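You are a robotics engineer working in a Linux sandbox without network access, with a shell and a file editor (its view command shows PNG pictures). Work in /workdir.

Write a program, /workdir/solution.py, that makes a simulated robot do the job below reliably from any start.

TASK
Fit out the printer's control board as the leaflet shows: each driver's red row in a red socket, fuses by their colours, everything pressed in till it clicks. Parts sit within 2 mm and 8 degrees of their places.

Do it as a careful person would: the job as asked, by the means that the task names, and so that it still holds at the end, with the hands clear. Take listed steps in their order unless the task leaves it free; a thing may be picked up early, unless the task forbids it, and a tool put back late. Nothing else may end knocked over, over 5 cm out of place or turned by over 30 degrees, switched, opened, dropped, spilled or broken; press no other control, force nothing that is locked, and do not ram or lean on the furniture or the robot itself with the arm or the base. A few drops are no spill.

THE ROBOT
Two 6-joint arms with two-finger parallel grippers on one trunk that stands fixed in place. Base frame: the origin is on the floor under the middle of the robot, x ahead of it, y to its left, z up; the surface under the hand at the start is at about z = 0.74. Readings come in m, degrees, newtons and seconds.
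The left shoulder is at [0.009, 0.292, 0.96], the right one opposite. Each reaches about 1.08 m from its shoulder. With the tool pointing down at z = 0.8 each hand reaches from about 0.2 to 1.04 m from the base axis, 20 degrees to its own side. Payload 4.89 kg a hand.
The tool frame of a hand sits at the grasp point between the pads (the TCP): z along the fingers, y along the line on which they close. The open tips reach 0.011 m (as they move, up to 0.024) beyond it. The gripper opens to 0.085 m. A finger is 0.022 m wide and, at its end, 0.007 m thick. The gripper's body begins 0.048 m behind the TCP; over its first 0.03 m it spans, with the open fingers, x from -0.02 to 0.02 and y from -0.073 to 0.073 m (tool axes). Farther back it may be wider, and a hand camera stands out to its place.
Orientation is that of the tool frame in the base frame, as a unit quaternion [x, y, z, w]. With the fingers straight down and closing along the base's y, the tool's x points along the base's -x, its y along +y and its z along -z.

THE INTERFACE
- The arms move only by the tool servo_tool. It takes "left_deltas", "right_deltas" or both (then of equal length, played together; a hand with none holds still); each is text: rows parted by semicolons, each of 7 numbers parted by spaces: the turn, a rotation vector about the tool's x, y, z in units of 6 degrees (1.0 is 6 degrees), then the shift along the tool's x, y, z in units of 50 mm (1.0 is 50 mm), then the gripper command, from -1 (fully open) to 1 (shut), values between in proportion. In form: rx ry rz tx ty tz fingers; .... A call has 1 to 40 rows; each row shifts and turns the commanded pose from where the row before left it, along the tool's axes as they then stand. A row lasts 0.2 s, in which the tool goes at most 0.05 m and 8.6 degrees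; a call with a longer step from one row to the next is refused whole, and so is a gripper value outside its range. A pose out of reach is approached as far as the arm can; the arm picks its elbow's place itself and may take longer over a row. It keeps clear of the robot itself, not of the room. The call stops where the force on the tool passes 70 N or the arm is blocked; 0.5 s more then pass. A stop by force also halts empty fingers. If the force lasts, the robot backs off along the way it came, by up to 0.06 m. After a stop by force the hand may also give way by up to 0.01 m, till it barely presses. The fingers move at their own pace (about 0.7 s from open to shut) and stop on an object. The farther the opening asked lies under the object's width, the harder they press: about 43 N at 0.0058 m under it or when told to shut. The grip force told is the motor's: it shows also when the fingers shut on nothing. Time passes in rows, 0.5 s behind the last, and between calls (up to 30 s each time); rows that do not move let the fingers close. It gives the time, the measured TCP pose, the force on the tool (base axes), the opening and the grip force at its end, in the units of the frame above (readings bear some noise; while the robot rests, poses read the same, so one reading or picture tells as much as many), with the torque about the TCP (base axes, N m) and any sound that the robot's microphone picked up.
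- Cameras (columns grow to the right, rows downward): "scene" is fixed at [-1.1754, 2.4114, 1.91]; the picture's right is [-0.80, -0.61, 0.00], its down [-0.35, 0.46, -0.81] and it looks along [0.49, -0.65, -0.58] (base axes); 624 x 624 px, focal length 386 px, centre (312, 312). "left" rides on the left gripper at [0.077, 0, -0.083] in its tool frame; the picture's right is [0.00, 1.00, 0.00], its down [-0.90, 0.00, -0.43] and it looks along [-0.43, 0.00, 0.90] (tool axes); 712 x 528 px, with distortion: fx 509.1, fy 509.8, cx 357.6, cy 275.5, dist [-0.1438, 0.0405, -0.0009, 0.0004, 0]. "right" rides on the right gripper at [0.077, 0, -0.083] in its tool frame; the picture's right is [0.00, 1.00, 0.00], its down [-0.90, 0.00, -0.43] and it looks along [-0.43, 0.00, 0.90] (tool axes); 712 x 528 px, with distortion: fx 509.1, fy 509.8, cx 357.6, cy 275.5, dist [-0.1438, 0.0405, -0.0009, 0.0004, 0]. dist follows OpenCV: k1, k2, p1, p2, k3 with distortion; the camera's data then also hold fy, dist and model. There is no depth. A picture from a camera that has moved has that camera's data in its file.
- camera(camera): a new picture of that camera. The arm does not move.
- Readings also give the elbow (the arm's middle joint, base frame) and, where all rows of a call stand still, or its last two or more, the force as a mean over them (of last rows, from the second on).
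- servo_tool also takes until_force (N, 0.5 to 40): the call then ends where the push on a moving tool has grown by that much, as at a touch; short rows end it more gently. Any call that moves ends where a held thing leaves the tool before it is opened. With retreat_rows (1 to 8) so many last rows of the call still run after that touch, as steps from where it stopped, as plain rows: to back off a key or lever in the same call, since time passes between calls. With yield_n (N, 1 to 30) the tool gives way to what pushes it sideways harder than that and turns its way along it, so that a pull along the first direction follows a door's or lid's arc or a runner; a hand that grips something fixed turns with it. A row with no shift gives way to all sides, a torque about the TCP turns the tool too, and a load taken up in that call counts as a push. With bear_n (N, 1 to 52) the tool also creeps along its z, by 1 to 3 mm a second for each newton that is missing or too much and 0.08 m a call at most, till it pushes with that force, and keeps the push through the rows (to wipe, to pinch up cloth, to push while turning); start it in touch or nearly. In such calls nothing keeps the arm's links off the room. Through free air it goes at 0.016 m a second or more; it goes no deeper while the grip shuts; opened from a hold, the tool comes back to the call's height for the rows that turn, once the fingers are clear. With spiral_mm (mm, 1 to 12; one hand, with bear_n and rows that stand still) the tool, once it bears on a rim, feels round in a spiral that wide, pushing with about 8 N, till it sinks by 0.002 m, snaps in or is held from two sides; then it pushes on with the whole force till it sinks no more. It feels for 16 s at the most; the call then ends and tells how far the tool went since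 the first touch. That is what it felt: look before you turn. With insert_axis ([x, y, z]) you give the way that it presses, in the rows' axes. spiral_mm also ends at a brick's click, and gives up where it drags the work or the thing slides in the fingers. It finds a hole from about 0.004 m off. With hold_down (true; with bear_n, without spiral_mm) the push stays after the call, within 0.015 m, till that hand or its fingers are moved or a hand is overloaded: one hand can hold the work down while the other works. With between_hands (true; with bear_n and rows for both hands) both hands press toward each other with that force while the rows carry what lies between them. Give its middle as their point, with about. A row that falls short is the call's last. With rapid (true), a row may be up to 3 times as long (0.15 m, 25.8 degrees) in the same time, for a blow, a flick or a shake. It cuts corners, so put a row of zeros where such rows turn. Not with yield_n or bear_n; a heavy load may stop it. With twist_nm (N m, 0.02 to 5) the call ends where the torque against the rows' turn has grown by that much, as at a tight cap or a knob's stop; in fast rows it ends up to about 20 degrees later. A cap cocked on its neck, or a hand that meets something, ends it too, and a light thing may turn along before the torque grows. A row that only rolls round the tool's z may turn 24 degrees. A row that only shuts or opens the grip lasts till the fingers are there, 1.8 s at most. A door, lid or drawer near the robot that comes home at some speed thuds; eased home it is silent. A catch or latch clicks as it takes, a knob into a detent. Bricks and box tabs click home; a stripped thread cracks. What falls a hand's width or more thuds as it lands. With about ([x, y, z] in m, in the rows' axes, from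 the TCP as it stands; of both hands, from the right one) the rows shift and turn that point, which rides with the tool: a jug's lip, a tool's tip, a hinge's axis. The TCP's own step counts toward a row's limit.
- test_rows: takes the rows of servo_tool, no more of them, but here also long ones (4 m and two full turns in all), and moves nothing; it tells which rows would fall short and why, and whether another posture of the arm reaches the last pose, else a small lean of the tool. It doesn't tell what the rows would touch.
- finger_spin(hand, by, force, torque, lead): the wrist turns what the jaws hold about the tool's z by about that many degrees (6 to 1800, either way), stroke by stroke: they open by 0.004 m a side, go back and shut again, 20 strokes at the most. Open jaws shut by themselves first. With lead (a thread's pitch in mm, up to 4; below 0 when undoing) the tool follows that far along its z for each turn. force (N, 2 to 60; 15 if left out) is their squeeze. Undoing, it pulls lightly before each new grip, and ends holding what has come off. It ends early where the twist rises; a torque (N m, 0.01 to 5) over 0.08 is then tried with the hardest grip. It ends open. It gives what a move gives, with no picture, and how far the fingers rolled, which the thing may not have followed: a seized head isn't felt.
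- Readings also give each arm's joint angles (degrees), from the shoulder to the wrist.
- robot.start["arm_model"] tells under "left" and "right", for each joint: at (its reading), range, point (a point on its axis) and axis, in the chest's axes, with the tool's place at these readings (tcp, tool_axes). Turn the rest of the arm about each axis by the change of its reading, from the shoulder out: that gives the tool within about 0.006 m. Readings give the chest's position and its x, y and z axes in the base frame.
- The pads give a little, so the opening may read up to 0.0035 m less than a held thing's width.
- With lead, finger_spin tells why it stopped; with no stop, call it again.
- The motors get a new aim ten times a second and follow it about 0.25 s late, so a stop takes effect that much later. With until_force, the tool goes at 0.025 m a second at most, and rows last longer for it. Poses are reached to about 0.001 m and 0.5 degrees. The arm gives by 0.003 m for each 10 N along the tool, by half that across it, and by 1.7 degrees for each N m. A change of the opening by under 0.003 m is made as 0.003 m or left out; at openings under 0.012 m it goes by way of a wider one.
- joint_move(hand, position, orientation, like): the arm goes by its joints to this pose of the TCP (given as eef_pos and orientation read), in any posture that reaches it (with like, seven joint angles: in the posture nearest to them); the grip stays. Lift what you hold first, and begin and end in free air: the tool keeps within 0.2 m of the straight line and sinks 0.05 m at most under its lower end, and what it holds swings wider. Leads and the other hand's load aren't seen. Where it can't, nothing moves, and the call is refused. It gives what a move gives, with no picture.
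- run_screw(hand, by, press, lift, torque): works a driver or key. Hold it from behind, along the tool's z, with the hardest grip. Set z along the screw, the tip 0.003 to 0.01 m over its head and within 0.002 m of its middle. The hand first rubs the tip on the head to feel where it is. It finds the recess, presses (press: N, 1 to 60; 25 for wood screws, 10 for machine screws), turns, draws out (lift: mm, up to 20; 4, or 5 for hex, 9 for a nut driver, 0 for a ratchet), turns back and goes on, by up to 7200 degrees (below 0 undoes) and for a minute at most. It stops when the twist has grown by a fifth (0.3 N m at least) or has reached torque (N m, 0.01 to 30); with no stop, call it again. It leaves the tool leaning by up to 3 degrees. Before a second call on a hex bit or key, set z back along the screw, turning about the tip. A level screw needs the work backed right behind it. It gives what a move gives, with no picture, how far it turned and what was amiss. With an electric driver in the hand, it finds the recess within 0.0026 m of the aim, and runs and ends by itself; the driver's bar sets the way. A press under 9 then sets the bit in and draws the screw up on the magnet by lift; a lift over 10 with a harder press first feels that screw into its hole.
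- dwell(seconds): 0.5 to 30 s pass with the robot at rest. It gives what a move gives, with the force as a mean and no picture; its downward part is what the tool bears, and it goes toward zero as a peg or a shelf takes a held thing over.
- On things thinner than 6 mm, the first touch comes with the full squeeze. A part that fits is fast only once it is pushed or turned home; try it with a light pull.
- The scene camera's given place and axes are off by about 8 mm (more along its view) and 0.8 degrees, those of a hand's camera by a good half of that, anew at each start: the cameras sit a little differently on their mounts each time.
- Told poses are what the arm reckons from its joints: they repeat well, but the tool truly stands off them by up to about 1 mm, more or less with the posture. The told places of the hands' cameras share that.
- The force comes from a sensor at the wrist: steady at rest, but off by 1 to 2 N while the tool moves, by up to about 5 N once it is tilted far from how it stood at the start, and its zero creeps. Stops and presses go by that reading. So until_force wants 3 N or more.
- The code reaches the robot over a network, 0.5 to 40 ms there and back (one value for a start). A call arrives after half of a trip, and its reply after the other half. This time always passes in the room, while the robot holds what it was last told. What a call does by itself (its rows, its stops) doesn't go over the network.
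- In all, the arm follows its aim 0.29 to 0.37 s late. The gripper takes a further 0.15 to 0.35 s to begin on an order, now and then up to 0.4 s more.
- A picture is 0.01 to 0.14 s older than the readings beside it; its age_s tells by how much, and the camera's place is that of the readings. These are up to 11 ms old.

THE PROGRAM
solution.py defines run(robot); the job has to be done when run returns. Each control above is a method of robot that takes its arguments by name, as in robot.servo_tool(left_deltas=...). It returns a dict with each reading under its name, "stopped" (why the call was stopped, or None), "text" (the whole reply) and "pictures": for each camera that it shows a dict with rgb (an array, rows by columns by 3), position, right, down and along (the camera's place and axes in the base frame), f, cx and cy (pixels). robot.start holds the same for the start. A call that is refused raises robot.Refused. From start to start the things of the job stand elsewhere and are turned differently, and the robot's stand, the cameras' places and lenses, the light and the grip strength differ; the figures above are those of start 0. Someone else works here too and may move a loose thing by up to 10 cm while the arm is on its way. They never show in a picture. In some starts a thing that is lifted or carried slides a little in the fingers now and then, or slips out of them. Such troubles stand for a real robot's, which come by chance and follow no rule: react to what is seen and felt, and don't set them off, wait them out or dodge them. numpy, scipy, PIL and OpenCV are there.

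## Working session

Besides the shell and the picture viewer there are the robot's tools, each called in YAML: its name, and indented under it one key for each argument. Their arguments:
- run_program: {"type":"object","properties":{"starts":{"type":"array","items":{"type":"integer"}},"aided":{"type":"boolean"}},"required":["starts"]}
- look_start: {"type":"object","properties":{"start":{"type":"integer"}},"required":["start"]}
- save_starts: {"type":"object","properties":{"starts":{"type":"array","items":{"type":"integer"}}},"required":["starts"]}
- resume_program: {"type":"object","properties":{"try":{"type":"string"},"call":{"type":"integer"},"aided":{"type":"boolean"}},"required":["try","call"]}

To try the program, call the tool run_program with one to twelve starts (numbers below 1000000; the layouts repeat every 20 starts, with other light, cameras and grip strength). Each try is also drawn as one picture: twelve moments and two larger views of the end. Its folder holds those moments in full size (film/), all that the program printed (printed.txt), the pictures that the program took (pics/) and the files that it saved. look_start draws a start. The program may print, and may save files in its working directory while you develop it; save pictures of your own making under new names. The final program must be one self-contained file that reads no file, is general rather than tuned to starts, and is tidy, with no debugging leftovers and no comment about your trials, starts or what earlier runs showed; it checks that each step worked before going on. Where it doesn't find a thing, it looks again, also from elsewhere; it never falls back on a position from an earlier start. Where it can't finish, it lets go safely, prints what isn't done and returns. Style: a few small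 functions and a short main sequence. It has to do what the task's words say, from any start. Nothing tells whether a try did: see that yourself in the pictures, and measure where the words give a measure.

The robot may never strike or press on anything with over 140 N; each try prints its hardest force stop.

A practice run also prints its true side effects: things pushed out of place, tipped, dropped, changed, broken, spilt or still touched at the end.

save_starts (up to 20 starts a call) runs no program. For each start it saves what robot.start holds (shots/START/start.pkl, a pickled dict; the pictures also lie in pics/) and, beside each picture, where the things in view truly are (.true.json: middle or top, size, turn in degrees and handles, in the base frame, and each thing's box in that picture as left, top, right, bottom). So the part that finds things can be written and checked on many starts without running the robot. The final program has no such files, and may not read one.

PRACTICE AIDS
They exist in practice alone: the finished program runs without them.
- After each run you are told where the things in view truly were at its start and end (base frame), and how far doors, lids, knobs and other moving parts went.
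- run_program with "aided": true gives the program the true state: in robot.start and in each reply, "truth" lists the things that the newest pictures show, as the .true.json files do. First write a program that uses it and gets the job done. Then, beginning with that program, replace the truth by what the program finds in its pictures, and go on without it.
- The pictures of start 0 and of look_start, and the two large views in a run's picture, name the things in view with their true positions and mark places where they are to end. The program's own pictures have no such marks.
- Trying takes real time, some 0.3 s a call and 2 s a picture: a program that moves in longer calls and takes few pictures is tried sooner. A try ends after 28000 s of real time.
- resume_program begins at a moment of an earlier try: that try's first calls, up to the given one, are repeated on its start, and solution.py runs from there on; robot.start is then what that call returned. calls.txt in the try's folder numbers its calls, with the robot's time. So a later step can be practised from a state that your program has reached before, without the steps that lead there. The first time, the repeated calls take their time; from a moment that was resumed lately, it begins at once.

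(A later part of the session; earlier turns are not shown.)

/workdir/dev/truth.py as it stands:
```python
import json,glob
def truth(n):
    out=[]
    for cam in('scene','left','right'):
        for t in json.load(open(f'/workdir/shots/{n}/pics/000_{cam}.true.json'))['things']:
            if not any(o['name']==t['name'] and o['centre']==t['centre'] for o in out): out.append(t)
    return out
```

```bash
cd /workdir && cat src/70_act.py src/90_main.py; cat dev/mk.sh; cat dev/trace.py
```

```text
# ---------------------------------------------------------------- handling

def inspect(bench, thing):
    """The loose part on the table as two close views show it, or None."""
    views, part = bench.look_twice(thing.middle, 0.2), thing.shape
    bench.loose = [other for other in bench.loose if other is not thing]
    scene = [bench.board, *bench.loose]
    near = [spot for spot in spots(views[0], part, thing.middle[2]) if np.linalg.norm(spot - thing.middle) < 0.04]
    spot = min(near, key=lambda spot: np.linalg.norm(spot - thing.middle), default=thing.middle)
    score, seen = settle(views, resting(views[0], part, spot, scene), (0.3, 0.3, 15, 4, 4, 1.5), scene, (5, 3, 2))
    if seen:
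        note("raw", score, show(seen))  # DBG
        lying = seen.at(shifted(seen.pose, (TABLE_Z - seen.corners[:, 2].min()) * Z))
        seen = lying if lying.room(bench.loose, MM) else seen
    if near and score < 0.7:
        score, seen = max((score + 0.1, seen), askew(views, part, spot, scene), key=lambda pair: pair[0])
    note("inspect", score, seen and show(seen), seen and (seen.middle - thing.middle) * 1e3); keep("inspect", seen, score=score)  # DBG
    if seen:
        bench.loose.insert(0, seen)
    else:
        bench.failures.append(pose(thing.middle))
    return seen


def lower(arm, target, force=4, way=Z):
    """Go down to the target, at last slowly and along that way, till something is touched. Tells the height that is left."""
    far, near = (shifted(target, min(gap * MM, (arm.aim - target)[2, 3]) * way) for gap in (20, 8))
    arm.play(arm.between(arm.aim, far, 5 * MM) + arm.between(far, near, 5 * MM) + arm.between(near, target, MM), until_force=force)
    note("lower", (arm.tool - target)[:3, 3] * 1e3, arm.force, arm.reply["stopped"] and arm.reply["stopped"][:80])  # DBG
    return (arm.tool - target)[2, 3] if arm.reply["stopped"] else 0.0


def rise(bench):
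    """Go straight up to the travelling height, slowly at first."""
    arm = bench.arm
    clear = shifted(arm.aim, 0.012 * Z)
    arm.play(arm.between(arm.aim, clear, 4 * MM) + arm.between(clear, bench.raised(clear), 0.015))


def take(bench, thing, carry):
    """Close the fingers on the part and lift it."""
    arm, tool = bench.arm, thing.pose @ carry.grip
    arm.opening = carry.opening
    bench.travel(shifted(tool, 0.02 * approach(tool)))
    bench.failures.append(tool)
    if lower(arm, tool, way=approach(tool)) > 3.5 * MM:
        raise Trouble("the fingers met something above it")
    arm.jaws(0)
    note("closed", arm.gap * 1e3, carry.width * 1e3, arm.force, (arm.tool - tool)[:3, 3] * 1e3, arm.reply[arm.side + '_finger_force'])  # DBG
    if arm.gap > carry.width + 2.5 * MM:
        let_go(bench, carry.opening)
        raise Trouble("what the fingers hold is too wide")
    bench.loose.remove(thing)
    miss = (inverse(arm.tool) @ tool)[:3, 3] * (1, 0, 1)
    arm.held, bench.way_back = thing.at(shifted(inverse(carry.grip), miss)), replace(carry, goal=thing)
    arm.check_grip()
    rise(bench)
    bench.failures.pop()


def let_go(bench, opening):
    bench.arm.held = None
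    bench.arm.jaws(opening)
    rise(bench)


def set_down(bench, carry, leeway=12 * MM):
    """Put the held part down at the carry's goal, if it gets within the leeway of it."""
    tool = carry.goal.pose @ inverse(bench.arm.held.pose)
    bench.travel(tool)
    if lower(bench.arm, shifted(tool, -3 * MM * Z)) > leeway:
        raise Trouble("something is in the way on the table")
    let_go(bench, carry.opening)
    bench.loose.insert(0, carry.goal)


def slid(view, held, scene, frame):
    """The held part, moved if the picture clearly shows that it has slid or pivoted between the pads."""
    guesses = [held.at(nudged(held.pose, np.r_[np.radians(pivot) * frame[:, 1], shift * MM * frame[:, 0]], held.middle))
               for pivot in range(-20, 21, 5) for shift in np.arange(-6, 6.1, 1.5)]
    guesses.sort(key=lambda guess: swivel(guess.pose, held.pose) * 5 - colour_support([view], guess, scene))
    guesses = [held.at(shifted(held.pose, side * MM * frame[:, 1])) for side in (-1, 0, 1)] + guesses[:12]
    fits = [fit([view], guess, (0.2, 0.3, 0.3, 1.5, 0.6, 0.1), scene, (5, 3, 2), frame) for guess in guesses]
    return max([held] + fits, key=lambda thing: likeness([view], thing, scene) + 0.1 * (thing is held) - swivel(thing.pose, held.pose) / 50)


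def sight(bench, carry):
    """Correct the held part's pose in the fingers, and the board's pose, from a new picture.

    One picture tells little about the part's distance, so that stays as it was.
    """
    view, board = bench.arm.look(), levelled(bench.board)
    gripped = bench.arm.held.at(view.tool @ bench.arm.held.pose)
    line = axes(gripped.middle - view.camera[:3, 3], view.tool[:3, 0])
    held = fit([view], gripped, (0.2, 0.2, 0.3, 0.5, 0.3, 0.1), [board], frame=line)
    if edge_support([view], held, [board]) < 0.55:
        before = held  # DBG
        held = slid(view, held, [board], line)
        if held is not before: note("has slid", (held.middle - gripped.middle) @ line * 1e3, swivel(held.pose, gripped.pose), np.array([(edge_support([view], t, [board]), likeness([view], t, [board])) for t in (before, held)]).ravel())  # DBG
    board = fit([view], board, (0.1, 0.1, 0.5, 1.5, 1.5, 0.7), [held])
    note("sight held", (held.middle - gripped.middle) @ view.tool[:3, :3] * 1e3, Rotation.from_matrix(held.pose[:3, :3] @ gripped.pose[:3, :3].T).as_rotvec(degrees=True) @ view.tool[:3, :3], edge_support([view], held, [board]), "board", (board.middle - bench.board.middle) * 1e3, round(board.pose[2, 3] * 1e3, 1), bearing(board.pose[:3, 0]) - bearing(bench.board.pose[:3, 0]), edge_support([view], board, [held])); keep("sight", held, board, gripped)  # DBG
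    if edge_support([view], board, [held]) < 0.3:
        raise Trouble("the board is not where it was")
    bench.arm.held, bench.board = held.at(inverse(view.tool) @ held.pose), board
    if edge_support([view], held, [board]) < 0.22 or swivel(bench.arm.held.pose, inverse(carry.grip)) > 12:
        raise Trouble("it has shifted in the fingers")
    flipped = held.at(held.pose @ pose(rotation=turn(Z, 180)))
    if held.shape.keyed and likeness([view], flipped, [board]) > likeness([view], held, [board]) + 0.06:
        raise Trouble("it is the wrong way round")


def steer(arm, target, tolerance):
    """Hop till the held part stands right over its place: the arm ignores steps under a millimetre."""
    aim, corners = target, arm.held.corners
    for _ in range(6):
        arm.play(arm.between(arm.aim, shifted(aim, 3 * MM * Z), 4 * MM) + [aim])
        error = np.linalg.norm((apply(target, corners) - apply(arm.tool, corners))[:, :2], axis=1).max()
        note("steer", error * 1e3, step_to(target, arm.tool, target[:3, 3]) * [57.3, 57.3, 57.3, 1e3, 1e3, 1e3])  # DBG
        if error < tolerance:
            break
        aim = nudged(arm.aim, 0.7 * step_to(target, arm.tool, target[:3, 3]), target[:3, 3])


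def feel(arm, above, tolerance):
    """Bring the held part straight down from that pose till it touches."""
    steer(arm, above, tolerance)
    lower(arm, shifted(arm.aim, -12 * MM * Z), 5)


def correct_distance(arm, height):
    """The held part stands on a rim that it seemed to be this high above: correct that along the line of sight."""
    line = arm.held.middle - arm.lens[:3, 3]
    if abs(height) < 4.5 * MM:
        arm.held = arm.held.at(shifted(arm.held.pose, -height * line / (line @ arm.tool[2, :3])))


def press(arm, clicks):
    """Push down ever harder, till it clicks or slips aside. Tells if there are more clicks than given.

    The bending arm would push sideways too, so it gives way to that.
    """
    start, idle = arm.tool, arm.force
    for force in (16, 24, 32, 40, 46, 52, 52):
        arm.bear(force, (arm.force - idle) * 0.25 * MM)
        note("press", force, arm.tool[:3, 3] * 1e3, arm.force, arm.reply.get("heard"), (arm.aim - arm.tool)[:2, 3] * 1e3)  # DBG
        if arm.clicks > clicks:
            arm.bear(force)
        if arm.clicks > clicks or np.linalg.norm((arm.tool - start)[:2, 3]) > 3 * MM:
            break
    arm.bear(2, (arm.tool - arm.aim)[:3, 3])
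    return arm.clicks > clicks


def press_on_top(bench, thing):
    """Press a part that sticks in its socket with the shut fingers, till it clicks."""
    arm, top = bench.arm, apply(thing.pose, thing.shape.high[:, 2].max() * Z)
    frames = [turn(Z, yaw) @ turn(Y, -lean) @ DOWN for lean in (0, 8, 16, 24) for yaw in range(0, 360, 15)]
    tool = min((pose(top - fingertip(0) * frame[:, 2], frame) for frame in frames),
               key=lambda tool: angle(tool[:3, 2], -Z) + hindrance(bench, shifted(tool, 2 * MM * Z), 0, [bench.board]))
    arm.jaws(0)
    bench.travel(tool)
    bench.failures.append(pose(thing.middle))
    lower(arm, shifted(tool, -3 * MM * Z))
    if not press(arm, arm.clicks):
        raise Trouble("it does not click")
    rise(bench)


def insert(bench, seat, carry):
    """Lead the held part into its seat and press it till it clicks. Gives the part."""
    arm, home, clicks = bench.arm, inverse(bench.board.pose) @ carry.goal.pose, bench.arm.clicks

    def over(height, aside=(0, 0, 0)):
        shift = bench.board.pose[:3, :3] @ (aside + (seat.depth + height) * Z) * MM
        return shifted(bench.board.pose @ home, shift) @ inverse(arm.held.pose)

    def height():
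        return (arm.tool - over(0))[2, 3]

    def state(tag):  # DBG
        d = inverse(bench.board.pose @ home) @ arm.tool @ arm.held.pose  # DBG
        tr = [t for t in arm.reply.get('truth', []) if np.linalg.norm(np.array(t['centre']) - apply(bench.board.pose @ home, seat.part.middle)) < 0.015 and 'unit' not in t['name']]  # DBG
        note(tag, (d[:3, 3] * 1e3 - seat.depth * Z) * (np.sign(home[0, 0]), np.sign(home[0, 0]), 1), Rotation.from_matrix(d[:3, :3]).as_rotvec(degrees=True), arm.force, round(arm.gap * 1e3, 1), arm.reply.get('heard'), [(t['centre'], t['yaw'], t['tilt']) for t in tr])  # DBG
    bench.travel(over(0))
    sight(bench, carry)
    lower(arm, over(9))
    if seat.rim:
        sight(bench, carry)
        feel(arm, over(3.5, seat.rim), 0.9 * MM)
        state("rim")  # DBG
        correct_distance(arm, height())
        arm.move(over(9), 4 * MM)
    for aside in (0 * X, 0 * X, X, -X, Y, -Y):
        sight(bench, carry)
        feel(arm, over(3.5, aside), 0.45 * MM)
        state("touch")  # DBG
        arm.bear(6 if seat.rim else 14)
        state("bear")  # DBG
        if arm.clicks == clicks and height() > (0.8 if seat.rim else -3) * MM:
            correct_distance(arm, height())
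        elif press(arm, clicks):
            break
        else:
            sight(bench, carry)
            if height() < -3 * MM:
                break
        arm.move(over(9), 4 * MM)
    else:
        raise Trouble("it does not go in")
    state("pressed")  # DBG
    thing = arm.held.at(arm.tool @ arm.held.pose)
    let_go(bench, carry.opening)
    if arm.clicks == clicks:
        press_on_top(bench, thing)
    return thing


def with_part(board, thing):
    """The board with a seated part as a piece of it."""
    ranges = apply(inverse(board.pose) @ thing.pose, np.stack([thing.shape.low, thing.shape.high], 1)) / MM
    return Thing(Shape(board.shape.boxes + [(box[0], *new.T) for box, new in zip(thing.shape.boxes, ranges)]), board.pose)


# ---------------------------------------------------------------- the job

def empty_hand(bench):
    """Lift the hand, and put what it holds back where it was taken from."""
    rise(bench)
    if bench.arm.held:
        set_down(bench, bench.way_back, np.inf)


def take_stock(bench, part, mishaps):
    """Look everything over again, each time from a little elsewhere."""
    empty_hand(bench)
    locate_board(bench)
    survey(bench, 0.06 * (mishaps % 3 - 1))
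    if bench.watched and np.abs(bench.watched[0].corners - bench.board.corners).max() < 0.015:
        find_strays(bench, part)
    else:
        bench.watched = None


def troubles(bench, thing):
    return sum(np.linalg.norm(T[:3, 3] - thing.middle) < 0.03 for T in bench.failures)


def next_thing(bench, part):
    """A loose part of that kind: one that has fallen on the board, else an easy one that lies in the way."""
    def rank(thing):
        return troubles(bench, thing), max(apply(inverse(bench.table.pose), thing.middle)[0], 0.08)

    things = sorted((thing for thing in bench.loose if thing.shape is part), key=rank)
    for thing in things:
        if thing.middle[2] > bench.board.pose[2, 3]:
            return thing
    hints = [hint for hint in bench.hints if hint.shape is part and not troubles(bench, hint)]
    for thing in things[:1] + (hints[:4] if all(troubles(bench, thing) for thing in things) else []):
        if seen := inspect(bench, thing):
            return seen
    raise Trouble("it is not to be seen")


def nearest_way(bench, seat, thing):
    return min(seated(bench.board, seat), key=lambda goal: swivel(goal.pose, thing.pose))


def advance(bench, seat):
    """Take a part one step nearer to the seat. Gives the part once it is home."""
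    thing = next_thing(bench, seat.part)
    offset = inverse(nearest_way(bench, seat, thing).pose) @ thing.pose
    in_socket = np.hypot(*offset[:2, 3]) < 1.8 * MM and offset[2, 3] < (seat.depth - 1) * MM and swivel(offset, pose()) < 10
    if in_socket and troubles(bench, thing) < 2:
        press_on_top(bench, thing)
    elif not in_socket or offset[2, 3] > 0.7 * MM:
        carry, last = plan(bench, thing, seat)
        note('plan', carry.cost, carry.width * 1e3, angle((thing.pose @ carry.grip)[:3, 2], -Z), angle((carry.goal.pose @ carry.grip)[:3, 2], -Z), show(carry.goal))  # DBG
        take(bench, thing, carry)
        return insert(bench, seat, carry) if last else set_down(bench, carry)
    bench.loose.remove(thing)
    return thing


def fit_part(bench, seat):
    """Bring a part to the seat, step by step, and take stock anew after each mishap."""
    mishaps, stale, bench.watched, bench.failures = 0, False, None, []
    for _ in range(24):
        try:
            if stale:
                take_stock(bench, seat.part, mishaps)
                stale = False
            checkpoint(bench, seat)  # DBG
            if not bench.watched:
                watch_board(bench)
            if thing := advance(bench, seat):
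                bench.board = with_part(bench.board, nearest_way(bench, seat, thing))
                return
        except Trouble as trouble:
            print(f"{seat.part.name}: {trouble}")
            mishaps, stale = mishaps + 1, True
            if mishaps > 5:
                break
    empty_hand(bench)
    raise Trouble(f"the {seat.part.name} could not be fitted")


def fit_all(bench, seats):
    for seat in seats:
        try:
            fit_part(bench, seat)
        except Trouble as trouble:
            print("Not done:", trouble)
        bench.seats.remove(seat)
    bench.look_around(bench.board.pose[:3, 3], 0.27, 2)  # DBG
    print("Finished.")


def run(robot):
    bench = choose_arm(robot)
    find_table(bench)
    calibrate(bench)
    survey(bench)
    fit_all(bench, SEATS)
#!/bin/bash
# mk.sh [experiment.py] | mk.sh -r RUN CALL 'seat indices (python expr, optional)'
cd /workdir
if [ "$1" = "-r" ]; then
python3 - "$2" "$3" "${4:-None}" > /tmp/exp.py <<'P'
import sys,pickle,glob,base64,zlib
S=pickle.load(open(glob.glob(f'/workdir/runs/{sys.argv[1]}*')[0]+'/trace.pkl','rb'))['states'][int(sys.argv[2])]
print(f'''def run(robot):
    import base64, zlib
    S = pickle.loads(zlib.decompress(base64.b64decode({base64.b64encode(zlib.compress(pickle.dumps(S)))!r})))
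    fit_all(restore(robot, S), [SEATS[k] for k in {sys.argv[3]} or range(S["seat"], 12)])''')
P
set -- /tmp/exp.py
fi
cat src/[0-9]*.py $1 dev/trace.py > solution.py
python3 -c "import ast;ast.parse(open('solution.py').read())"


# ---------------------------------------------------------------- development only
import pickle, time, traceback
np.set_printoptions(precision=2, suppress=True, linewidth=170)
_LOG = dict(calls=[], views=[], notes=[])
_print = print
def print(*a):
    _print(f"[{len(_LOG['calls'])}]", *[round(float(x), 3) if isinstance(x, (float, np.floating)) else x for x in a], flush=True); note(*a)
def note(*a):
    with open('notes.txt', 'a') as f: _print(f"[{len(_LOG['calls'])}]", *[round(float(x), 3) if isinstance(x, (float, np.floating)) else x for x in a], file=f)
def show(th): return f"{getattr(th.shape,'name','thing')} {th.middle*1e3} tilt {angle(th.pose[:3,2],Z):.1f} xz {th.pose[2,0]:.2f} yz {th.pose[2,1]:.2f} yaw {bearing(th.pose[:3,2 if abs(th.pose[2,2])<.7 else 0]):.1f} low {th.corners[:,2].min()*1e3-740:.1f}"
def keep(tag, *things, **more):
    _LOG['notes'].append((len(_LOG['calls']), tag, [(getattr(t.shape, 'name', None), t.shape.boxes, t.pose) for t in things if t], more))
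class _Robot:
    def __init__(self, robot): self._r = robot; self.start = robot.start; self.Refused = robot.Refused
    def __getattr__(self, name):
        def call(**k):
            r = getattr(self._r, name)(**k)
            _LOG['calls'].append((name, k, {a: b for a, b in r.items() if a != 'pictures'}))
            return r
        return call
_view = View.__init__
def _init(self, picture, mount, lens, gap):
    _view(self, picture, mount, lens, gap); self.n = len(_LOG['calls'])
    _LOG['views'].append(dict(n=self.n, mount=mount, lens=lens, gap=gap))
View.__init__ = _init
_run = run
def run(robot):
    t = time.process_time()
    try: _run(_Robot(robot))
    finally:
        _LOG['start'] = {a: b for a, b in robot.start.items() if a != 'pictures'}
        pickle.dump(_LOG, open('trace.pkl', 'wb')); print('cpu', time.process_time() - t)
def checkpoint(bench, seat):
    import copy
    pack = lambda t: t and (getattr(t.shape, 'name', None), t.shape.boxes, t.pose)
    _LOG.setdefault('states', {})[len(_LOG['calls'])] = copy.deepcopy(dict(seat=SEATS.index(seat), board=pack(bench.board), rack=pack(bench.rack), loose=[pack(t) for t in bench.loose],
        table={k: v for k, v in vars(bench.table).items() if k != 'cells'}, arm={k: v for k, v in vars(bench.arm).items() if k not in ('robot', 'reply')}))
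    note('== checkpoint', seat.part.name)
def restore(robot, S):
    by = {p.name: p for p in PARTS}; unpack = lambda t: t and Thing(by.get(t[0]) or Shape(t[1]), t[2])
    arm = Arm.__new__(Arm); vars(arm).update(S['arm']); arm.robot = robot; arm.reply = robot and robot.start
    bench = Bench(arm, unpack(S['board'])); bench.rack = unpack(S["rack"]); bench.seats = SEATS[S["seat"]:]; bench.loose = [unpack(t) for t in S['loose']]
    bench.table = Table.__new__(Table); vars(bench.table).update(S['table'])
    return bench
```

```bash
cd /workdir && cp -r src bak/src_027 && cat src/30_vision.py src/35_table.py
```

```text
# ---------------------------------------------------------------- pictures

class View:
    """A hand camera's picture. The correction of the camera's mount is shared with its arm."""

    def __init__(self, picture, mount, lens, gap):
        self.mount, self.told = mount, told_pose(picture)
        self.tool = self.told @ inverse(lens)
        self.fingers = Thing(Shape(hand_at(self.tool, gap).shape.boxes[:8]), self.tool)
        self.matrix = np.array([[picture["f"], 0, picture["cx"]], [0, picture["fy"], picture["cy"]], [0, 0, 1]])
        self.dist = np.array(picture["dist"], float)
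        rgb = cv2.GaussianBlur(picture["rgb"].astype(np.float32), (0, 0), 0.7)
        self.rgb = rgb / table_colour(rgb)
        self.tint = tints(self.rgb)
        self.bare = (self.tint == 0) & (self.rgb.min(2) > 0.84 * self.rgb.max(2))
        self.changed = None

    @property
    def camera(self):
        return self.told @ mount_correction(*self.mount)

    def project(self, points):
        local = apply(inverse(self.camera), points)
        a, b = np.moveaxis(np.clip(local[..., :2] / np.maximum(local[..., 2:], 1e-3), -1.5, 1.5), -1, 0)
        k1, k2, p1, p2, k3 = self.dist
        r = a * a + b * b
        scale = 1 + r * (k1 + r * (k2 + r * k3))
        bent = np.stack([a * scale + 2 * p1 * a * b + p2 * (r + 2 * a * a),
                         b * scale + 2 * p2 * a * b + p1 * (r + 2 * b * b)], -1)
        return bent * self.matrix.diagonal()[:2] + self.matrix[:2, 2]

    def rays(self, pixels):
        flat = cv2.undistortPoints(np.reshape(pixels, (-1, 1, 2)).astype(float), self.matrix, self.dist)[:, 0]
        return unit(np.c_[flat, np.ones(len(flat))] @ self.camera[:3, :3].T)

    def on_level(self, pixels, z):
        origin, rays = self.camera[:3, 3], self.rays(pixels).reshape(*np.shape(pixels)[:-1], 3)
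        return origin + rays * (z - origin[2]) / np.minimum(rays[..., 2:], -0.05)

    def range(self, points):
        return np.linalg.norm(points - self.camera[:3, 3], axis=-1)

    def across(self, point, size):
        """How many pixels a length covers at that point."""
        return size * self.matrix[0, 0] / self.range(point)

    def inside(self, pixels, margin=0):
        return ((pixels >= margin) & (pixels <= np.array(self.tint.shape[::-1]) - 1 - margin)).all(-1)

    def cast(self, scene, rays):
        """Distance, material and face axis where the rays first meet the fingers or a thing of the scene."""
        hits = np.array([thing.cast(self.camera[:3, 3], rays) for thing in (self.fingers, *scene)])
        depth, material, face = hits[hits[:, 0].argmin(0), :, np.arange(len(rays))].T
        return depth, material.astype(int), face

    def sees(self, points, scene, margin=0):
        depth = self.cast(scene, unit(points - self.camera[:3, 3]))[0]
        return self.inside(self.project(points), margin) & (depth > self.range(points) - 0.2 * MM)


def told_pose(picture):
    return pose(picture["position"], axes(picture["along"], np.array(picture["right"])))


@lru_cache(16)
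def mount_correction(*step):
    return nudged(np.eye(4), np.array(step), np.zeros(3))


def table_colour(rgb):
    """The commonest colour among the picture's brighter, greyish pixels."""
    pixels = rgb[::4, ::4].reshape(-1, 3) + 1
    pixels = pixels[pixels.min(1) > 0.7 * pixels.max(1)]
    pixels = pixels[pixels.mean(1) > 0.55 * np.percentile(pixels.mean(1), 85)]
    return np.median(pixels, 0)


def tints(rgb):
    """Each pixel's index into TINTS."""
    hue, saturation, value = cv2.split(cv2.cvtColor(rgb, cv2.COLOR_RGB2HSV))
    coloured = (saturation > 0.22) & (saturation * value > 0.09)
    by_hue = np.array([2, 3, 4, 5, 6, 2])[np.digitize(hue, [15, 38, 75, 180, 290])]
    return np.where(coloured, by_hue, value < 0.42).astype(np.uint8)


def sample(image, pixels, method=cv2.INTER_LINEAR):
    pixels = pixels.astype(np.float32)
    return cv2.remap(image, pixels[..., 0], pixels[..., 1], method, borderMode=cv2.BORDER_REPLICATE)


def find_edges(view, thing, reach, scene):
    """For the thing's visible edge points: the points, picture normals, best pixels nearby, contrasts."""
    own, directions = thing.shape.outline
    keep = view.sees(apply(thing.pose, own), [thing, *scene], reach + 2)
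    if not keep.any():
        return np.zeros((0, 3)), np.zeros((0, 2)), np.zeros((0, 2)), np.zeros(0)
    own, points = own[keep], apply(thing.pose, own[keep])
    pixels = view.project(points)
    along = view.project(points + 0.1 * MM * directions[keep] @ thing.pose[:3, :3].T) - pixels
    normals = unit(along[:, ::-1] * (1, -1) + 1e-9)
    (_, behind, face), (_, ahead, other_face) = (view.cast([thing, *scene], view.rays(pixels + side * normals))
                                                 for side in (-1, 1))
    keep = (behind != ahead) | ((face != other_face) & (behind > 0))
    for side in (-4, 4):
        keep &= view.cast(scene, view.rays(pixels + side * normals))[0] > view.range(points) + 2 * MM
    change = COLOURS[ahead] - COLOURS[behind]
    plain = np.linalg.norm(change, axis=1) < 0.2
    change = unit(np.where(plain[:, None], 1.0, change - 0.5 * change.mean(1, keepdims=True)))

    offsets = np.arange(-reach - 1, reach + 1.1, 0.5)
    profiles = sample(view.rgb, pixels[:, None] + offsets[:, None] * normals[:, None])
    slopes = np.einsum("nsc,nc->ns", profiles[:, 4:] - profiles[:, :-4], change)
    offset, contrast = peaks(np.where(plain[:, None], 0.6 * np.abs(slopes), slopes), offsets[2:-2])
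    return own[keep], normals[keep], (pixels + offset[:, None] * normals)[keep], contrast[keep]


def peaks(curves, offsets):
    """Place and height of each curve's best peak, preferring those near offset 0."""
    rows, last = np.arange(len(curves)), len(offsets) - 2
    best = np.clip((curves * np.exp(-0.5 * (offsets / offsets[-1]) ** 2)).argmax(1), 1, last)
    best = np.clip(best + curves[rows[:, None], best[:, None] + (-1, 0, 1)].argmax(1) - 1, 1, last)
    before, peak, after = (curves[rows, best + k] for k in (-1, 0, 1))
    between = np.clip(0.5 * (after - before) / np.maximum(2 * peak - before - after, 1e-6), -1, 1)
    return offsets[best] + between * (offsets[1] - offsets[0]), np.maximum(peak, 0) * (peak >= np.maximum(before, after))


def solve(views, edges, thing, start, freedom, tolerance, frame=np.eye(3), calibrate=None):
    """The thing, moved to lay its edge points on their pixels to within about tolerance pixels.

    freedom is how far it is likely to be turned about the frame's x, y, z (degrees) and shifted along
    them (mm) from the start. With calibrate, a function that gives further misses, the camera's mount
    is corrected too.
    """
    mount = views[0].mount
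    scales = np.r_[np.radians(freedom[:3]), np.multiply(freedom[3:], MM), np.repeat([np.radians(1), 5 * MM], 3)]
    weights = np.clip(np.concatenate([found[3] for found in edges]) / 0.25, 0, 0.5)

    def place(values):
        step = values * scales[:len(values)]
        if calibrate:
            mount[:] = step[6:]
        return nudged(start.pose, np.r_[frame @ step[:3], frame @ step[3:6]], start.middle)

    def misses(values):
        T = place(values)
        errors = np.concatenate([((view.project(apply(T, points)) - pixels) * normals).sum(1)
                                 for view, (points, normals, pixels, _) in zip(views, edges)]) / tolerance
        return np.r_[weights * np.sign(errors) * np.sqrt(np.log1p(errors ** 2)), values, calibrate() if calibrate else []]

    so_far = step_to(thing.pose, start.pose, start.middle).reshape(2, 3) @ frame
    so_far = (np.r_[so_far.ravel(), mount] / scales)[:12 if calibrate else 6]
    found = least_squares(lambda change: misses(so_far + change), 0 * so_far, method="lm", ftol=1e-4, max_nfev=200)
    return thing.at(place(so_far + found.x))


def fit(views, start, freedom, scene=(), reaches=(8, 5, 3, 2), frame=np.eye(3)):
    """The thing, moved till its edges lie on the pictures' edges, searching ever fewer pixels away."""
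    thing = start
    for reach in reaches:
        edges = [find_edges(view, thing, reach, scene) for view in views]
        thing = solve(views, edges, thing, start, freedom, reach / 4, frame)
    return thing


def edge_support(views, thing, scene=()):
    """From 0 to 1: how clearly the pictures show the thing's edges where they ought to be."""
    support = [np.zeros(10)]
    for view in views:
        points, _, pixels, contrast = find_edges(view, thing, 2, scene)
        misses = np.linalg.norm(view.project(apply(thing.pose, points)) - pixels, axis=1)
        support.append(np.clip(contrast / 0.1, 0, 1) * np.exp(-0.5 * misses ** 2))
    return np.concatenate(support).mean()


def changes(view, board, earlier, earlier_board):
    """Where a view of the board differs from an earlier one from the same side by more than a shadow would."""
    pixels = np.stack(np.meshgrid(*map(np.arange, view.tint.shape[::-1])), -1)
    points = apply(earlier_board.pose @ inverse(board.pose), view.on_level(pixels, board.pose[2, 3] + 6 * MM))
    now, then = (np.log(cv2.blur(rgb, (3, 3)) + 0.06) for rgb in (view.rgb, sample(earlier.rgb, earlier.project(points))))
    differences = []
    for shift in product((-1, 0, 1), repeat=2):
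        ratio = now - np.roll(then, shift, (0, 1))
        differences.append(np.linalg.norm(ratio - np.clip(ratio.mean(2, keepdims=True), -0.3, 0.1), axis=2))
    return np.float32(np.clip(np.min(differences, axis=0) / 0.15 - 0.5, 0, 1))


def pixel_grid(view, point, radius, cell, scene):
    """Rays through a square grid around the point, and there each material's log odds against the background."""
    steps = np.arange(-radius, radius + 1) * cell
    pixels = np.stack(np.meshgrid(steps, steps), -1) + view.project(point)
    rays = view.rays(pixels)
    depth, background, _ = (values.reshape(pixels.shape[:2]) for values in view.cast(scene, rays))
    shown = np.array([sample(view.tint, pixels + cell * np.array(spot), cv2.INTER_NEAREST)
                      for spot in product((-0.25, 0.25), repeat=2)])
    usual = LOG_ODDS[background, shown] if view.changed is None else 1 - 4 * sample(view.changed, pixels)
    evidence = (LOG_ODDS[:, shown] - usual).mean(1)
    return rays.reshape(*depth.shape, 3), np.float32(evidence * (view.inside(pixels) & (depth > view.range(point))))


def colour_support(views, thing, scene=()):
    """How well the thing explains the colours: log odds summed over its area in square mm, mean of the views."""
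    total = 0.0
    for view in views:
        cell = thing.shape.radius / 24
        rays, evidence = pixel_grid(view, thing.middle, 24, view.across(thing.middle, cell), scene)
        material = thing.cast(view.camera[:3, 3], rays.reshape(-1, 3))[1].astype(int)
        hit = np.flatnonzero(material)
        total += evidence.reshape(len(evidence), -1)[material[hit], hit].sum() * (cell / MM) ** 2
    return total / len(views)


def search(views, shape, rests, spot, step, scene=()):
    """The shape in each rest and turn about the vertical where it best fits the colours near the spot, best first.

    The spot is near the shape's middle. With one view the shape stays at the height of the rest.
    """
    size, guesses = max(16, int(shape.radius / (4 * MM))), []
    slack = size * 2 // 3
    grids = [(view.camera[:3, 3], *pixel_grid(view, spot, size + slack, view.across(spot, shape.radius) / size, scene))
             for view in views]
    for rest, yaw in product(rests, range(0, 360, step)):
        thing, total, lines = Thing(shape, pose(rotation=turn(Z, yaw)) @ rest), 0, []
        for eye, rays, evidence in grids:
            window = rays[slack:-slack, slack:-slack]
            material = thing.on([(eye, window[size, size])]).cast(eye, window.reshape(-1, 3))[1].reshape(window.shape[:2])
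            scores = sum(cv2.matchTemplate(evidence[m], np.float32(material == m), cv2.TM_CCORR) for m in set(shape.material))
            _, score, _, (column, row) = cv2.minMaxLoc(scores)
            total += score
            lines.append((eye, rays[row + size, column + size]))
        guesses.append((total, thing.on(lines)))
    return [thing for _, thing in sorted(guesses, key=lambda guess: -guess[0])]


def spots(view, part, level):
    """The middles, on that level, of the patches of about the part's size that have changed, or else have its tint."""
    mask = view.tint == TINTS.index(part.tint) if view.changed is None else view.changed > 0.5
    mask = cv2.morphologyEx(np.uint8(mask), cv2.MORPH_CLOSE, np.ones((3, 3)))
    _, _, stats, centres = cv2.connectedComponentsWithStats(cv2.morphologyEx(mask, cv2.MORPH_OPEN, np.ones((3, 3))))
    return [spot for area, spot in zip(stats[1:, 4], view.on_level(centres, level)[1:])
            if 0.22 * part.patch < area / view.across(spot, MM) ** 2 < 2.5 * part.area]


def distinct(guesses, count):
    """The first few guesses that are turned differently."""
    kept = []
    for guess in guesses:
        if len(kept) < count and all(swivel(guess.pose, other.pose) > 30 for other in kept):
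            kept.append(guess)
    return kept


def find_board(view, shape):
    """The board as one picture shows it, or None."""
    green = cv2.blur(np.float32(view.tint == TINTS.index("green")), (121, 121))
    spot = view.on_level(cv2.minMaxLoc(green)[3], TABLE_Z + BOARD_HEIGHT / 2)
    guesses = search([view], shape, [pose((TABLE_Z + BOARD_HEIGHT) * Z)], spot, 4)
    boards = [fit([view], guess, (0.3, 0.3, 5, 8, 8, 8), reaches=(16, 12, 8, 5, 3, 2)) for guess in distinct(guesses, 2)]
    board = max(boards, key=lambda board: edge_support([view], board))
    note("board", board.middle * 1e3, bearing(board.pose[:3, 0]), np.array([(edge_support([view], b), colour_support([view], b)) for b in boards]).ravel())  # DBG
    return board if edge_support([view], board) > 0.45 and colour_support([view], board) > 3000 else None


def levelled(board):
    """The board standing squarely on the table."""
    return board.at(pose([*board.pose[:2, 3], TABLE_Z + BOARD_HEIGHT], axes(Z, board.pose[:3, 0])))


def between_fingers(view):
    """The point midway between the fingertips as the picture shows it, in the camera's frame."""
    tips, bare = Thing(Shape(view.fingers.shape.boxes[::4]), view.tool), copy(view)
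    bare.fingers = tips.at(shifted(view.tool, Z))
    seen = fit([bare], tips, (0.1, 0.1, 0.5, 1.5, 2, 1.5), reaches=(14, 10, 6, 3, 2), frame=view.tool[:3, :3])
    note("fingers", (seen.middle - tips.middle) @ view.tool[:3, :3] * 1e3, edge_support([bare], seen))  # DBG
    return apply(inverse(view.camera), seen.middle)


def agree(sightings):
    """The one board that all (view, board) sightings show, once the camera's mount is corrected.

    The last round also makes the fingers appear in the middle of the hand.
    """
    views = [view for view, _ in sightings]
    start = board = levelled(sightings[-1][1])
    edges, freedom = [find_edges(view, seen, 2, ()) for view, seen in sightings], (0.05, 0.05, 3, 5, 5, 0.01)
    for tolerance in (20, 4, 1):
        board = solve(views, edges, board, start, freedom, tolerance, calibrate=list)
    middle = np.median([between_fingers(view) for view in views], axis=0)
    board = solve(views, edges, board, start, freedom, 0.5,
                  calibrate=lambda: [apply(inverse(views[0].tool) @ views[0].camera, middle)[1] / (0.01 * MM)])
    note("calibrated", board.middle * 1e3, bearing(board.pose[:3, 0]), np.degrees(views[0].mount[:3]), views[0].mount[3:] * 1e3, np.array([edge_support([v], board) for v in views]))  # DBG
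    return board
# ---------------------------------------------------------------- the table

class Table:
    """The table top. Its frame lies on the front edge, with x pointing away from the robot.

    The leaflet leans back from about BACK behind the edge, and clutter is taken to be TALL.
    """
    BACK, TALL, CELL = 0.41, 0.065, 2 * MM

    def __init__(self, views, board):
        centre, steps = np.r_[board.middle[:2], TABLE_Z], np.arange(-0.5, 0.5, 4 * MM)
        cells = plane(steps, steps)
        pale = np.sign(mosaic(views, centre + cells, [board], lambda view: view.bare - 0.5))
        edges = []
        for yaw in bearing(centre) + np.arange(-50, 50, 0.5):
            profile = np.histogram(cells @ heading(yaw), steps[steps < 0], weights=pale)[0]
            rise = np.correlate(profile, np.repeat([-1, 1], 4))
            edges.append((rise.max(), yaw, steps[rise.argmax() + 4]))
        _, self.yaw, offset = max(edges)
        self.pose = pose(centre + offset * heading(self.yaw), turn(Z, self.yaw))
        front = apply(inverse(self.pose), centre + cells[pale > 0])
        self.ends = np.percentile(front[np.abs(front[:, 0] - 0.03) < 0.02, 1], [0.5, 99.5])
        self.back = max(self.BACK, apply(inverse(self.pose), board.corners)[:, 0].max())
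        self.cells = apply(self.pose, plane(np.arange(0, self.back, self.CELL), np.arange(-0.5, 0.5, self.CELL)))
        self.free = np.ones(self.cells.shape[:2])

    def holds(self, point):
        depth, side, _ = apply(inverse(self.pose), point)
        return 0 < depth < self.back and abs(side) < 0.5

    def map_clutter(self, views, scene):
        """Note the large coloured patches that no known thing accounts for."""
        coloured = np.uint8(mosaic(views, self.cells, scene, lambda view: view.tint > 1) > 0.6)
        clutter = cv2.morphologyEx(coloured, cv2.MORPH_OPEN, np.ones((7, 7)))
        self.free = np.minimum(cv2.distanceTransform(1 - clutter, cv2.DIST_L2, 3) * self.CELL, 1)

    def overhang(self, points):
        """How far each point is out over the floor. Beyond its ends the table may have neighbours."""
        depth, side, _ = apply(inverse(self.pose), points).T
        return np.minimum(-depth, np.minimum(side - self.ends[0], self.ends[1] - side) - 0.015)

    def clearance(self, points):
        """How far the points keep from the table, its neighbours and the leaflet."""
        depth, _, height = apply(inverse(self.pose), points).T
        return np.minimum(np.maximum(height, self.overhang(points) - 5 * MM), self.back + 0.45 * height - depth).min()

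    def cell(self, points):
        """The rows and columns of the cells under the points."""
        depth, side, _ = apply(inverse(self.pose), points).T
        return tuple(np.clip(np.c_[depth, side + 0.5] // self.CELL, 0, np.array(self.free.shape) - 1).astype(int).T)

    def cluttered(self, points):
        return (self.free[self.cell(points[points[:, 2] < TABLE_Z + self.TALL])] < 0.012).any()

    @lru_cache(1)
    def relief(self, *scene):
        """For each cell, the top of the highest thing within 12 mm of it."""
        tops = np.float32(TABLE_Z + self.TALL * (self.free < 0.02))
        for box in np.concatenate([thing.corners for thing in scene]).reshape(-1, 8, 3):
            outline = cv2.convexHull(np.int32(np.column_stack(self.cell(box)[::-1])))
            tops = np.maximum(tops, cv2.fillConvexPoly(np.zeros_like(tops), outline, box[:, 2].max()))
        return cv2.dilate(tops, cv2.getStructuringElement(cv2.MORPH_ELLIPSE, (13, 13)))


def plane(xs, ys):
    return np.stack(np.broadcast_arrays(xs[:, None], ys, 0.0), -1)


def mosaic(views, cells, scene, image):
    """The mean of image(view) at each cell over the views that see it, and 0 where none does."""
    seen = np.array([view.sees(cells.reshape(-1, 3), scene).reshape(cells.shape[:2]) for view in views])
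    values = [sample(np.float32(image(view)), view.project(cells)) for view in views]
    return (seen * values).sum(0) / np.maximum(seen.sum(0), 1)


def find_rack(views, table, scene):
    """The fuse rack, known by its three dark holders in a row, or None."""
    def darkness(view):
        grey = view.rgb.mean(2)
        return np.minimum(1 - grey / cv2.morphologyEx(grey, cv2.MORPH_CLOSE, np.ones((25, 25))), 0.5)

    dark = np.float32(mosaic(views, table.cells + 0.01 * Z, scene, darkness) * (table.free > 0.04))
    steps, guesses = np.arange(-45, 46) * table.CELL, []
    for yaw in range(0, 180, 3):
        across, along, _ = np.moveaxis(plane(steps, steps) @ turn(Z, yaw) / MM, -1, 0)
        stripes = [(np.abs(across) < 5) * np.select([np.abs(along - y) < 13, np.abs(along - y) < 26], [1.0, -1.0])
                   for y in RACK_Y]
        scores = sum(np.sqrt(np.maximum(cv2.filter2D(dark, -1, stripe, borderType=cv2.BORDER_CONSTANT), 0))
                     for stripe in stripes)
        _, score, _, (column, row) = cv2.minMaxLoc(scores)
        guesses.append((score, Thing(RACK, pose(table.cells[row, column], turn(Z, table.yaw + yaw)))))
    racks = [fit(views, guess, (0.01, 0.01, 2, 2, 2, 0.01), scene, (4, 3, 2))
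             for guess in distinct([guess for _, guess in sorted(guesses, key=lambda guess: -guess[0])], 5)]
    rack = max(racks, key=lambda rack: edge_support(views, rack, scene))
    note("rack", show(rack), np.array([edge_support(views, r, scene) for r in racks]), np.sort([g[0] for g in guesses])[::-4][:5])  # DBG
    return rack if edge_support(views, rack, scene) > 0.25 else None


def likeness(views, thing, scene):
    """How well the thing explains the pictures: 1 or more for the right part at the right pose."""
    return edge_support(views, thing, scene) + 0.15 * min(colour_support(views, thing, scene) / thing.shape.area, 4.5)


def settle(views, guesses, freedom, scene, reaches=(8, 5, 3, 2)):
    """(likeness, thing) for the guess that fits the views best, or (0, None) if none fits."""
    things = [fit(views, guess, freedom, scene, reaches) for guess in guesses]
    found = [(likeness(views, thing, scene), thing) for thing in things if edge_support(views, thing, scene) > 0.42]
    return max(found, key=lambda pair: pair[0], default=(0, None))


def resting(view, part, spot, scene):
    """Likely poses for a part that rests on the table near the spot."""
    rests = [shifted(rest, TABLE_Z * Z) for rest in part.rests]
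    guesses = distinct(search([view], part, rests, spot, 4 if part is FAN_MOUNT else 15, scene), 8)
    return [guess for guess in guesses if colour_support([view], guess, scene) > 0.3 * part.area]


def askew(views, part, spot, scene):
    """(likeness, thing) for a part that lies near the spot at any height and in any attitude."""
    large = part is FAN_MOUNT
    ups = [up for up in product(range(-2, 3), repeat=3) if max(np.abs(up)) == 2 and (up[2] == 2 or not large)]
    rests = [pose(spot - R @ part.middle, R) for R in (axes(up, np.array([0.3, 0.5, 0.8])).T for up in ups)]
    guesses = distinct(search(views, part, rests, spot, 4 if large else 15, scene), 12)
    return settle(views, guesses, (10, 10, 10, 3, 3, 3), scene, (16, 12) * large + (8, 5, 3, 2))


def apart(point, things):
    return all(np.hypot(*(point - thing.middle)[:2]) > 0.013 for thing in things)


def find_parts(views, table, scene, wanted):
    """The wanted parts that the pictures show best, and others that they only hint at, likeliest first."""
    found, things, hints = [], [], []
    for part, view in product(PARTS, views):
        for spot in spots(view, part, TABLE_Z + 7 * MM) if part in wanted else ():
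            if table.holds(spot) and view.sees(spot[None], scene, 12)[0] and apart(spot, [t for score, t in found if score > 1]):
                guesses = resting(view, part, spot, scene)
                found.append(settle([view], guesses, (1, 1, 10, 2, 2, 0.5), scene, (5, 3, 2)))
                found += [(likeness([view], guess, scene) - 2, guess) for guess in guesses[:1]]
    for score, thing in sorted(found, key=lambda pair: -pair[0]):
        if thing and apart(thing.middle, things + hints):
            lacking = sum(other.shape is thing.shape for other in things) < wanted.count(thing.shape)
            (things if lacking and score > 0 else hints).append(thing)
            note("part" if thing in things else "hint", score, show(thing))  # DBG
    return things, hints
```

```bash
cd /workdir && cat dev/lib.py dev/scenes.py dev/digest.py dev/sub.py
```

```text
import glob,sys,pickle,time,json
sys.path.insert(0,'/workdir/dev')
_src=''.join(open(f).read() for f in sorted(glob.glob('/workdir/src/[0-9]*.py')))
open('/tmp/sol_cat.py','w').write(_src)
exec(compile(_src,'/tmp/sol_cat.py','exec'))
from view import sheet,crop
from truth import truth
np.set_printoptions(precision=3,suppress=True,linewidth=170)
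CAM=pose([0.077,0,-0.083],axes(np.array([-0.43,0,0.9028]),Y))
def mkview(p,mount,gap=0.085,lens=CAM):
    v=View(p,mount,lens,gap);v.raw=p['rgb'];return v
def overlay(v,things,z=2,c=None,r=None,gain=None,scene=(),fingers=False):
    im=np.clip(v.rgb*(gain or 170),0,255).astype(np.uint8)
    if c is None: o=np.zeros(2);im=cv2.resize(im,None,fx=z,fy=z,interpolation=cv2.INTER_CUBIC if z>=1 else cv2.INTER_AREA)
    else: o=np.array(c)-r;im=crop(im,c,r,z)
    for th in list(things)+[v.fingers]*fingers:
        P=th.shape.outline[0] if th is v.fingers else find_edges(v,th,2,[s for s in scene if s is not th])[0]
        for u in (v.project(apply(th.pose,P))-o)*z+(z-1)/2:
            if 0<=u[0]<im.shape[1]-1 and 0<=u[1]<im.shape[0]-1: im[int(round(u[1])),int(round(u[0]))]=(0,255,255) if th is v.fingers else (255,0,255)
    return im
PAL=np.array([(200,200,200),(0,0,0),(255,0,0),(255,140,0),(255,255,0),(0,200,0),(0,80,255)],np.uint8)
def show(th): return f"{getattr(th.shape,'name','thing')} {th.middle*1e3} tilt {angle(th.pose[:3,2],Z):.1f} xz {th.pose[2,0]:.2f} yz {th.pose[2,1]:.2f} yaw {bearing(th.pose[:3,2 if abs(th.pose[2,2])<.7 else 0]):.1f} low {th.corners[:,2].min()*1e3-740:.1f}"
VERBOSE=[False]
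def note(*a):
    if VERBOSE[0]: print(*[round(float(x), 3) if isinstance(x, (float, np.floating)) else x for x in a])
def keep(*a,**k): pass
class Run:
    def __init__(s,name):
        s.dir=glob.glob(f'/workdir/runs/{name}*')[0];s.log=pickle.load(open(s.dir+'/trace.pkl','rb'));s.calls=s.log['calls'];s.ns=[v['n'] for v in s.log['views']]
        s.start=int(s.dir.split('start')[1].split('_')[0])
    def view(s,n,mount=None):
        v=[v for v in s.log['views'] if v['n']==n][0];f=sorted([f for f in glob.glob(s.dir+'/pics/*.png') if '/000_' not in f],key=lambda f:int(f.split('/')[-1].split('_')[0]))[s.ns.index(n)]
        p=json.load(open(f[:-3]+'json'));p['rgb']=cv2.imread(f)[...,::-1].copy()
        w=mkview(p,v['mount'] if mount is None else mount,v['gap'],v['lens']);w.n=n;return w
    def things(s,tag,before=10**9):
        n=[n for n in s.log['notes'] if n[1]==tag and n[0]<=before][-1];by={p.name:p for p in PARTS}
        return [Thing(by.get(nm) or Shape(b),T) for nm,b,T in n[2]]
# scenes from logged surveys with the present code -> dev/scenes.pkl
exec(open('dev/lib.py').read())
S={}; by={p.name:p for p in PARTS}
for name in sys.argv[2:]:
    R=Run(name); n=[n for n in R.log['notes'] if n[1]=='scene'][0][0]
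    views=[R.view(k) for k in R.ns if k<=n][-6:]; board=R.things('scene',n)[0]
    T=Table(views,board); loose,hints=find_parts(views,T,[board],[s.part for s in SEATS]); T.map_clutter(views,[board]+loose); rack=find_rack(views,T,[board]+loose)
    for nt in R.log['notes'] if name[:3] in('022','023') else ():
        if nt[1]=='inspect' and nt[2] and nt[3]['score']>0.8:
            t=Thing(by[nt[2][0][0]],nt[2][0][2]); t=t.at(shifted(t.pose,(TABLE_Z-t.corners[:,2].min())*Z))
            k=min(range(len(loose)),key=lambda k:np.linalg.norm(loose[k].middle-t.middle)+(loose[k].shape is not t.shape))
            if loose[k].shape is t.shape: loose[k]=t
    print(name,len(loose),'rack',rack is not None,'hints',[h.shape.name for h in hints],flush=True)
    S[R.start%20]=(board.pose,rack and rack.pose,[(t.shape.name,t.pose) for t in loose],vars(T))
pickle.dump(S,open(sys.argv[1],'wb'))
# one line per try: tries per insertion, press forces, slides, mishaps
import glob,sys,re,pickle
for d in sorted(sum([glob.glob('runs/'+p) for p in sys.argv[1:]],[])):
    L=open(d+'/notes.txt').read().splitlines(); out=[]; cur=''
    for l in L:
        m=re.match(r'\[(\d+)\] (.*)',l)
        if not m: continue
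        n,t=m.groups()
        if t.startswith('closed'): cur+='g'
        elif t.startswith('plan') and float(t.split()[1])>30: cur+='P'
        elif t.startswith('touch'): cur+='t'
        elif t.startswith('has slid'): cur+='S'
        elif t.startswith('stray'): cur+='Y'
        elif t.startswith('press '): f=t.split()[1]; cur=re.sub(r'\d+$','',cur)+f+('|' if 'snap' in t else '')
        elif t.startswith('bear') and 'snap' in t: cur+='!'
        elif re.match(r'(driver|\w+ fuse|relay|plug|fan mount): |Not done|LEANT',t): cur+=f'<{n} {t.split(": ")[-1][:26]}>'
    print(d[5:],cur.replace('|',' '))
def sub(f,a,b):
    f='/workdir/src/'+f; s=open(f).read(); assert s.count(a)==1,(f,a,s.count(a)); open(f,'w').write(s.replace(a,b))
def swap(f,start,end,new):
    """replace from the line starting with `start` up to (not including) `end`"""
    f='/workdir/src/'+f; s=open(f).read(); assert s.count(start)==1,(f,start,s.count(start)); a=s.index(start); b=s.index(end,a+1) if end else len(s)
    open(f,'w').write(s[:a]+new+s[b:])
```

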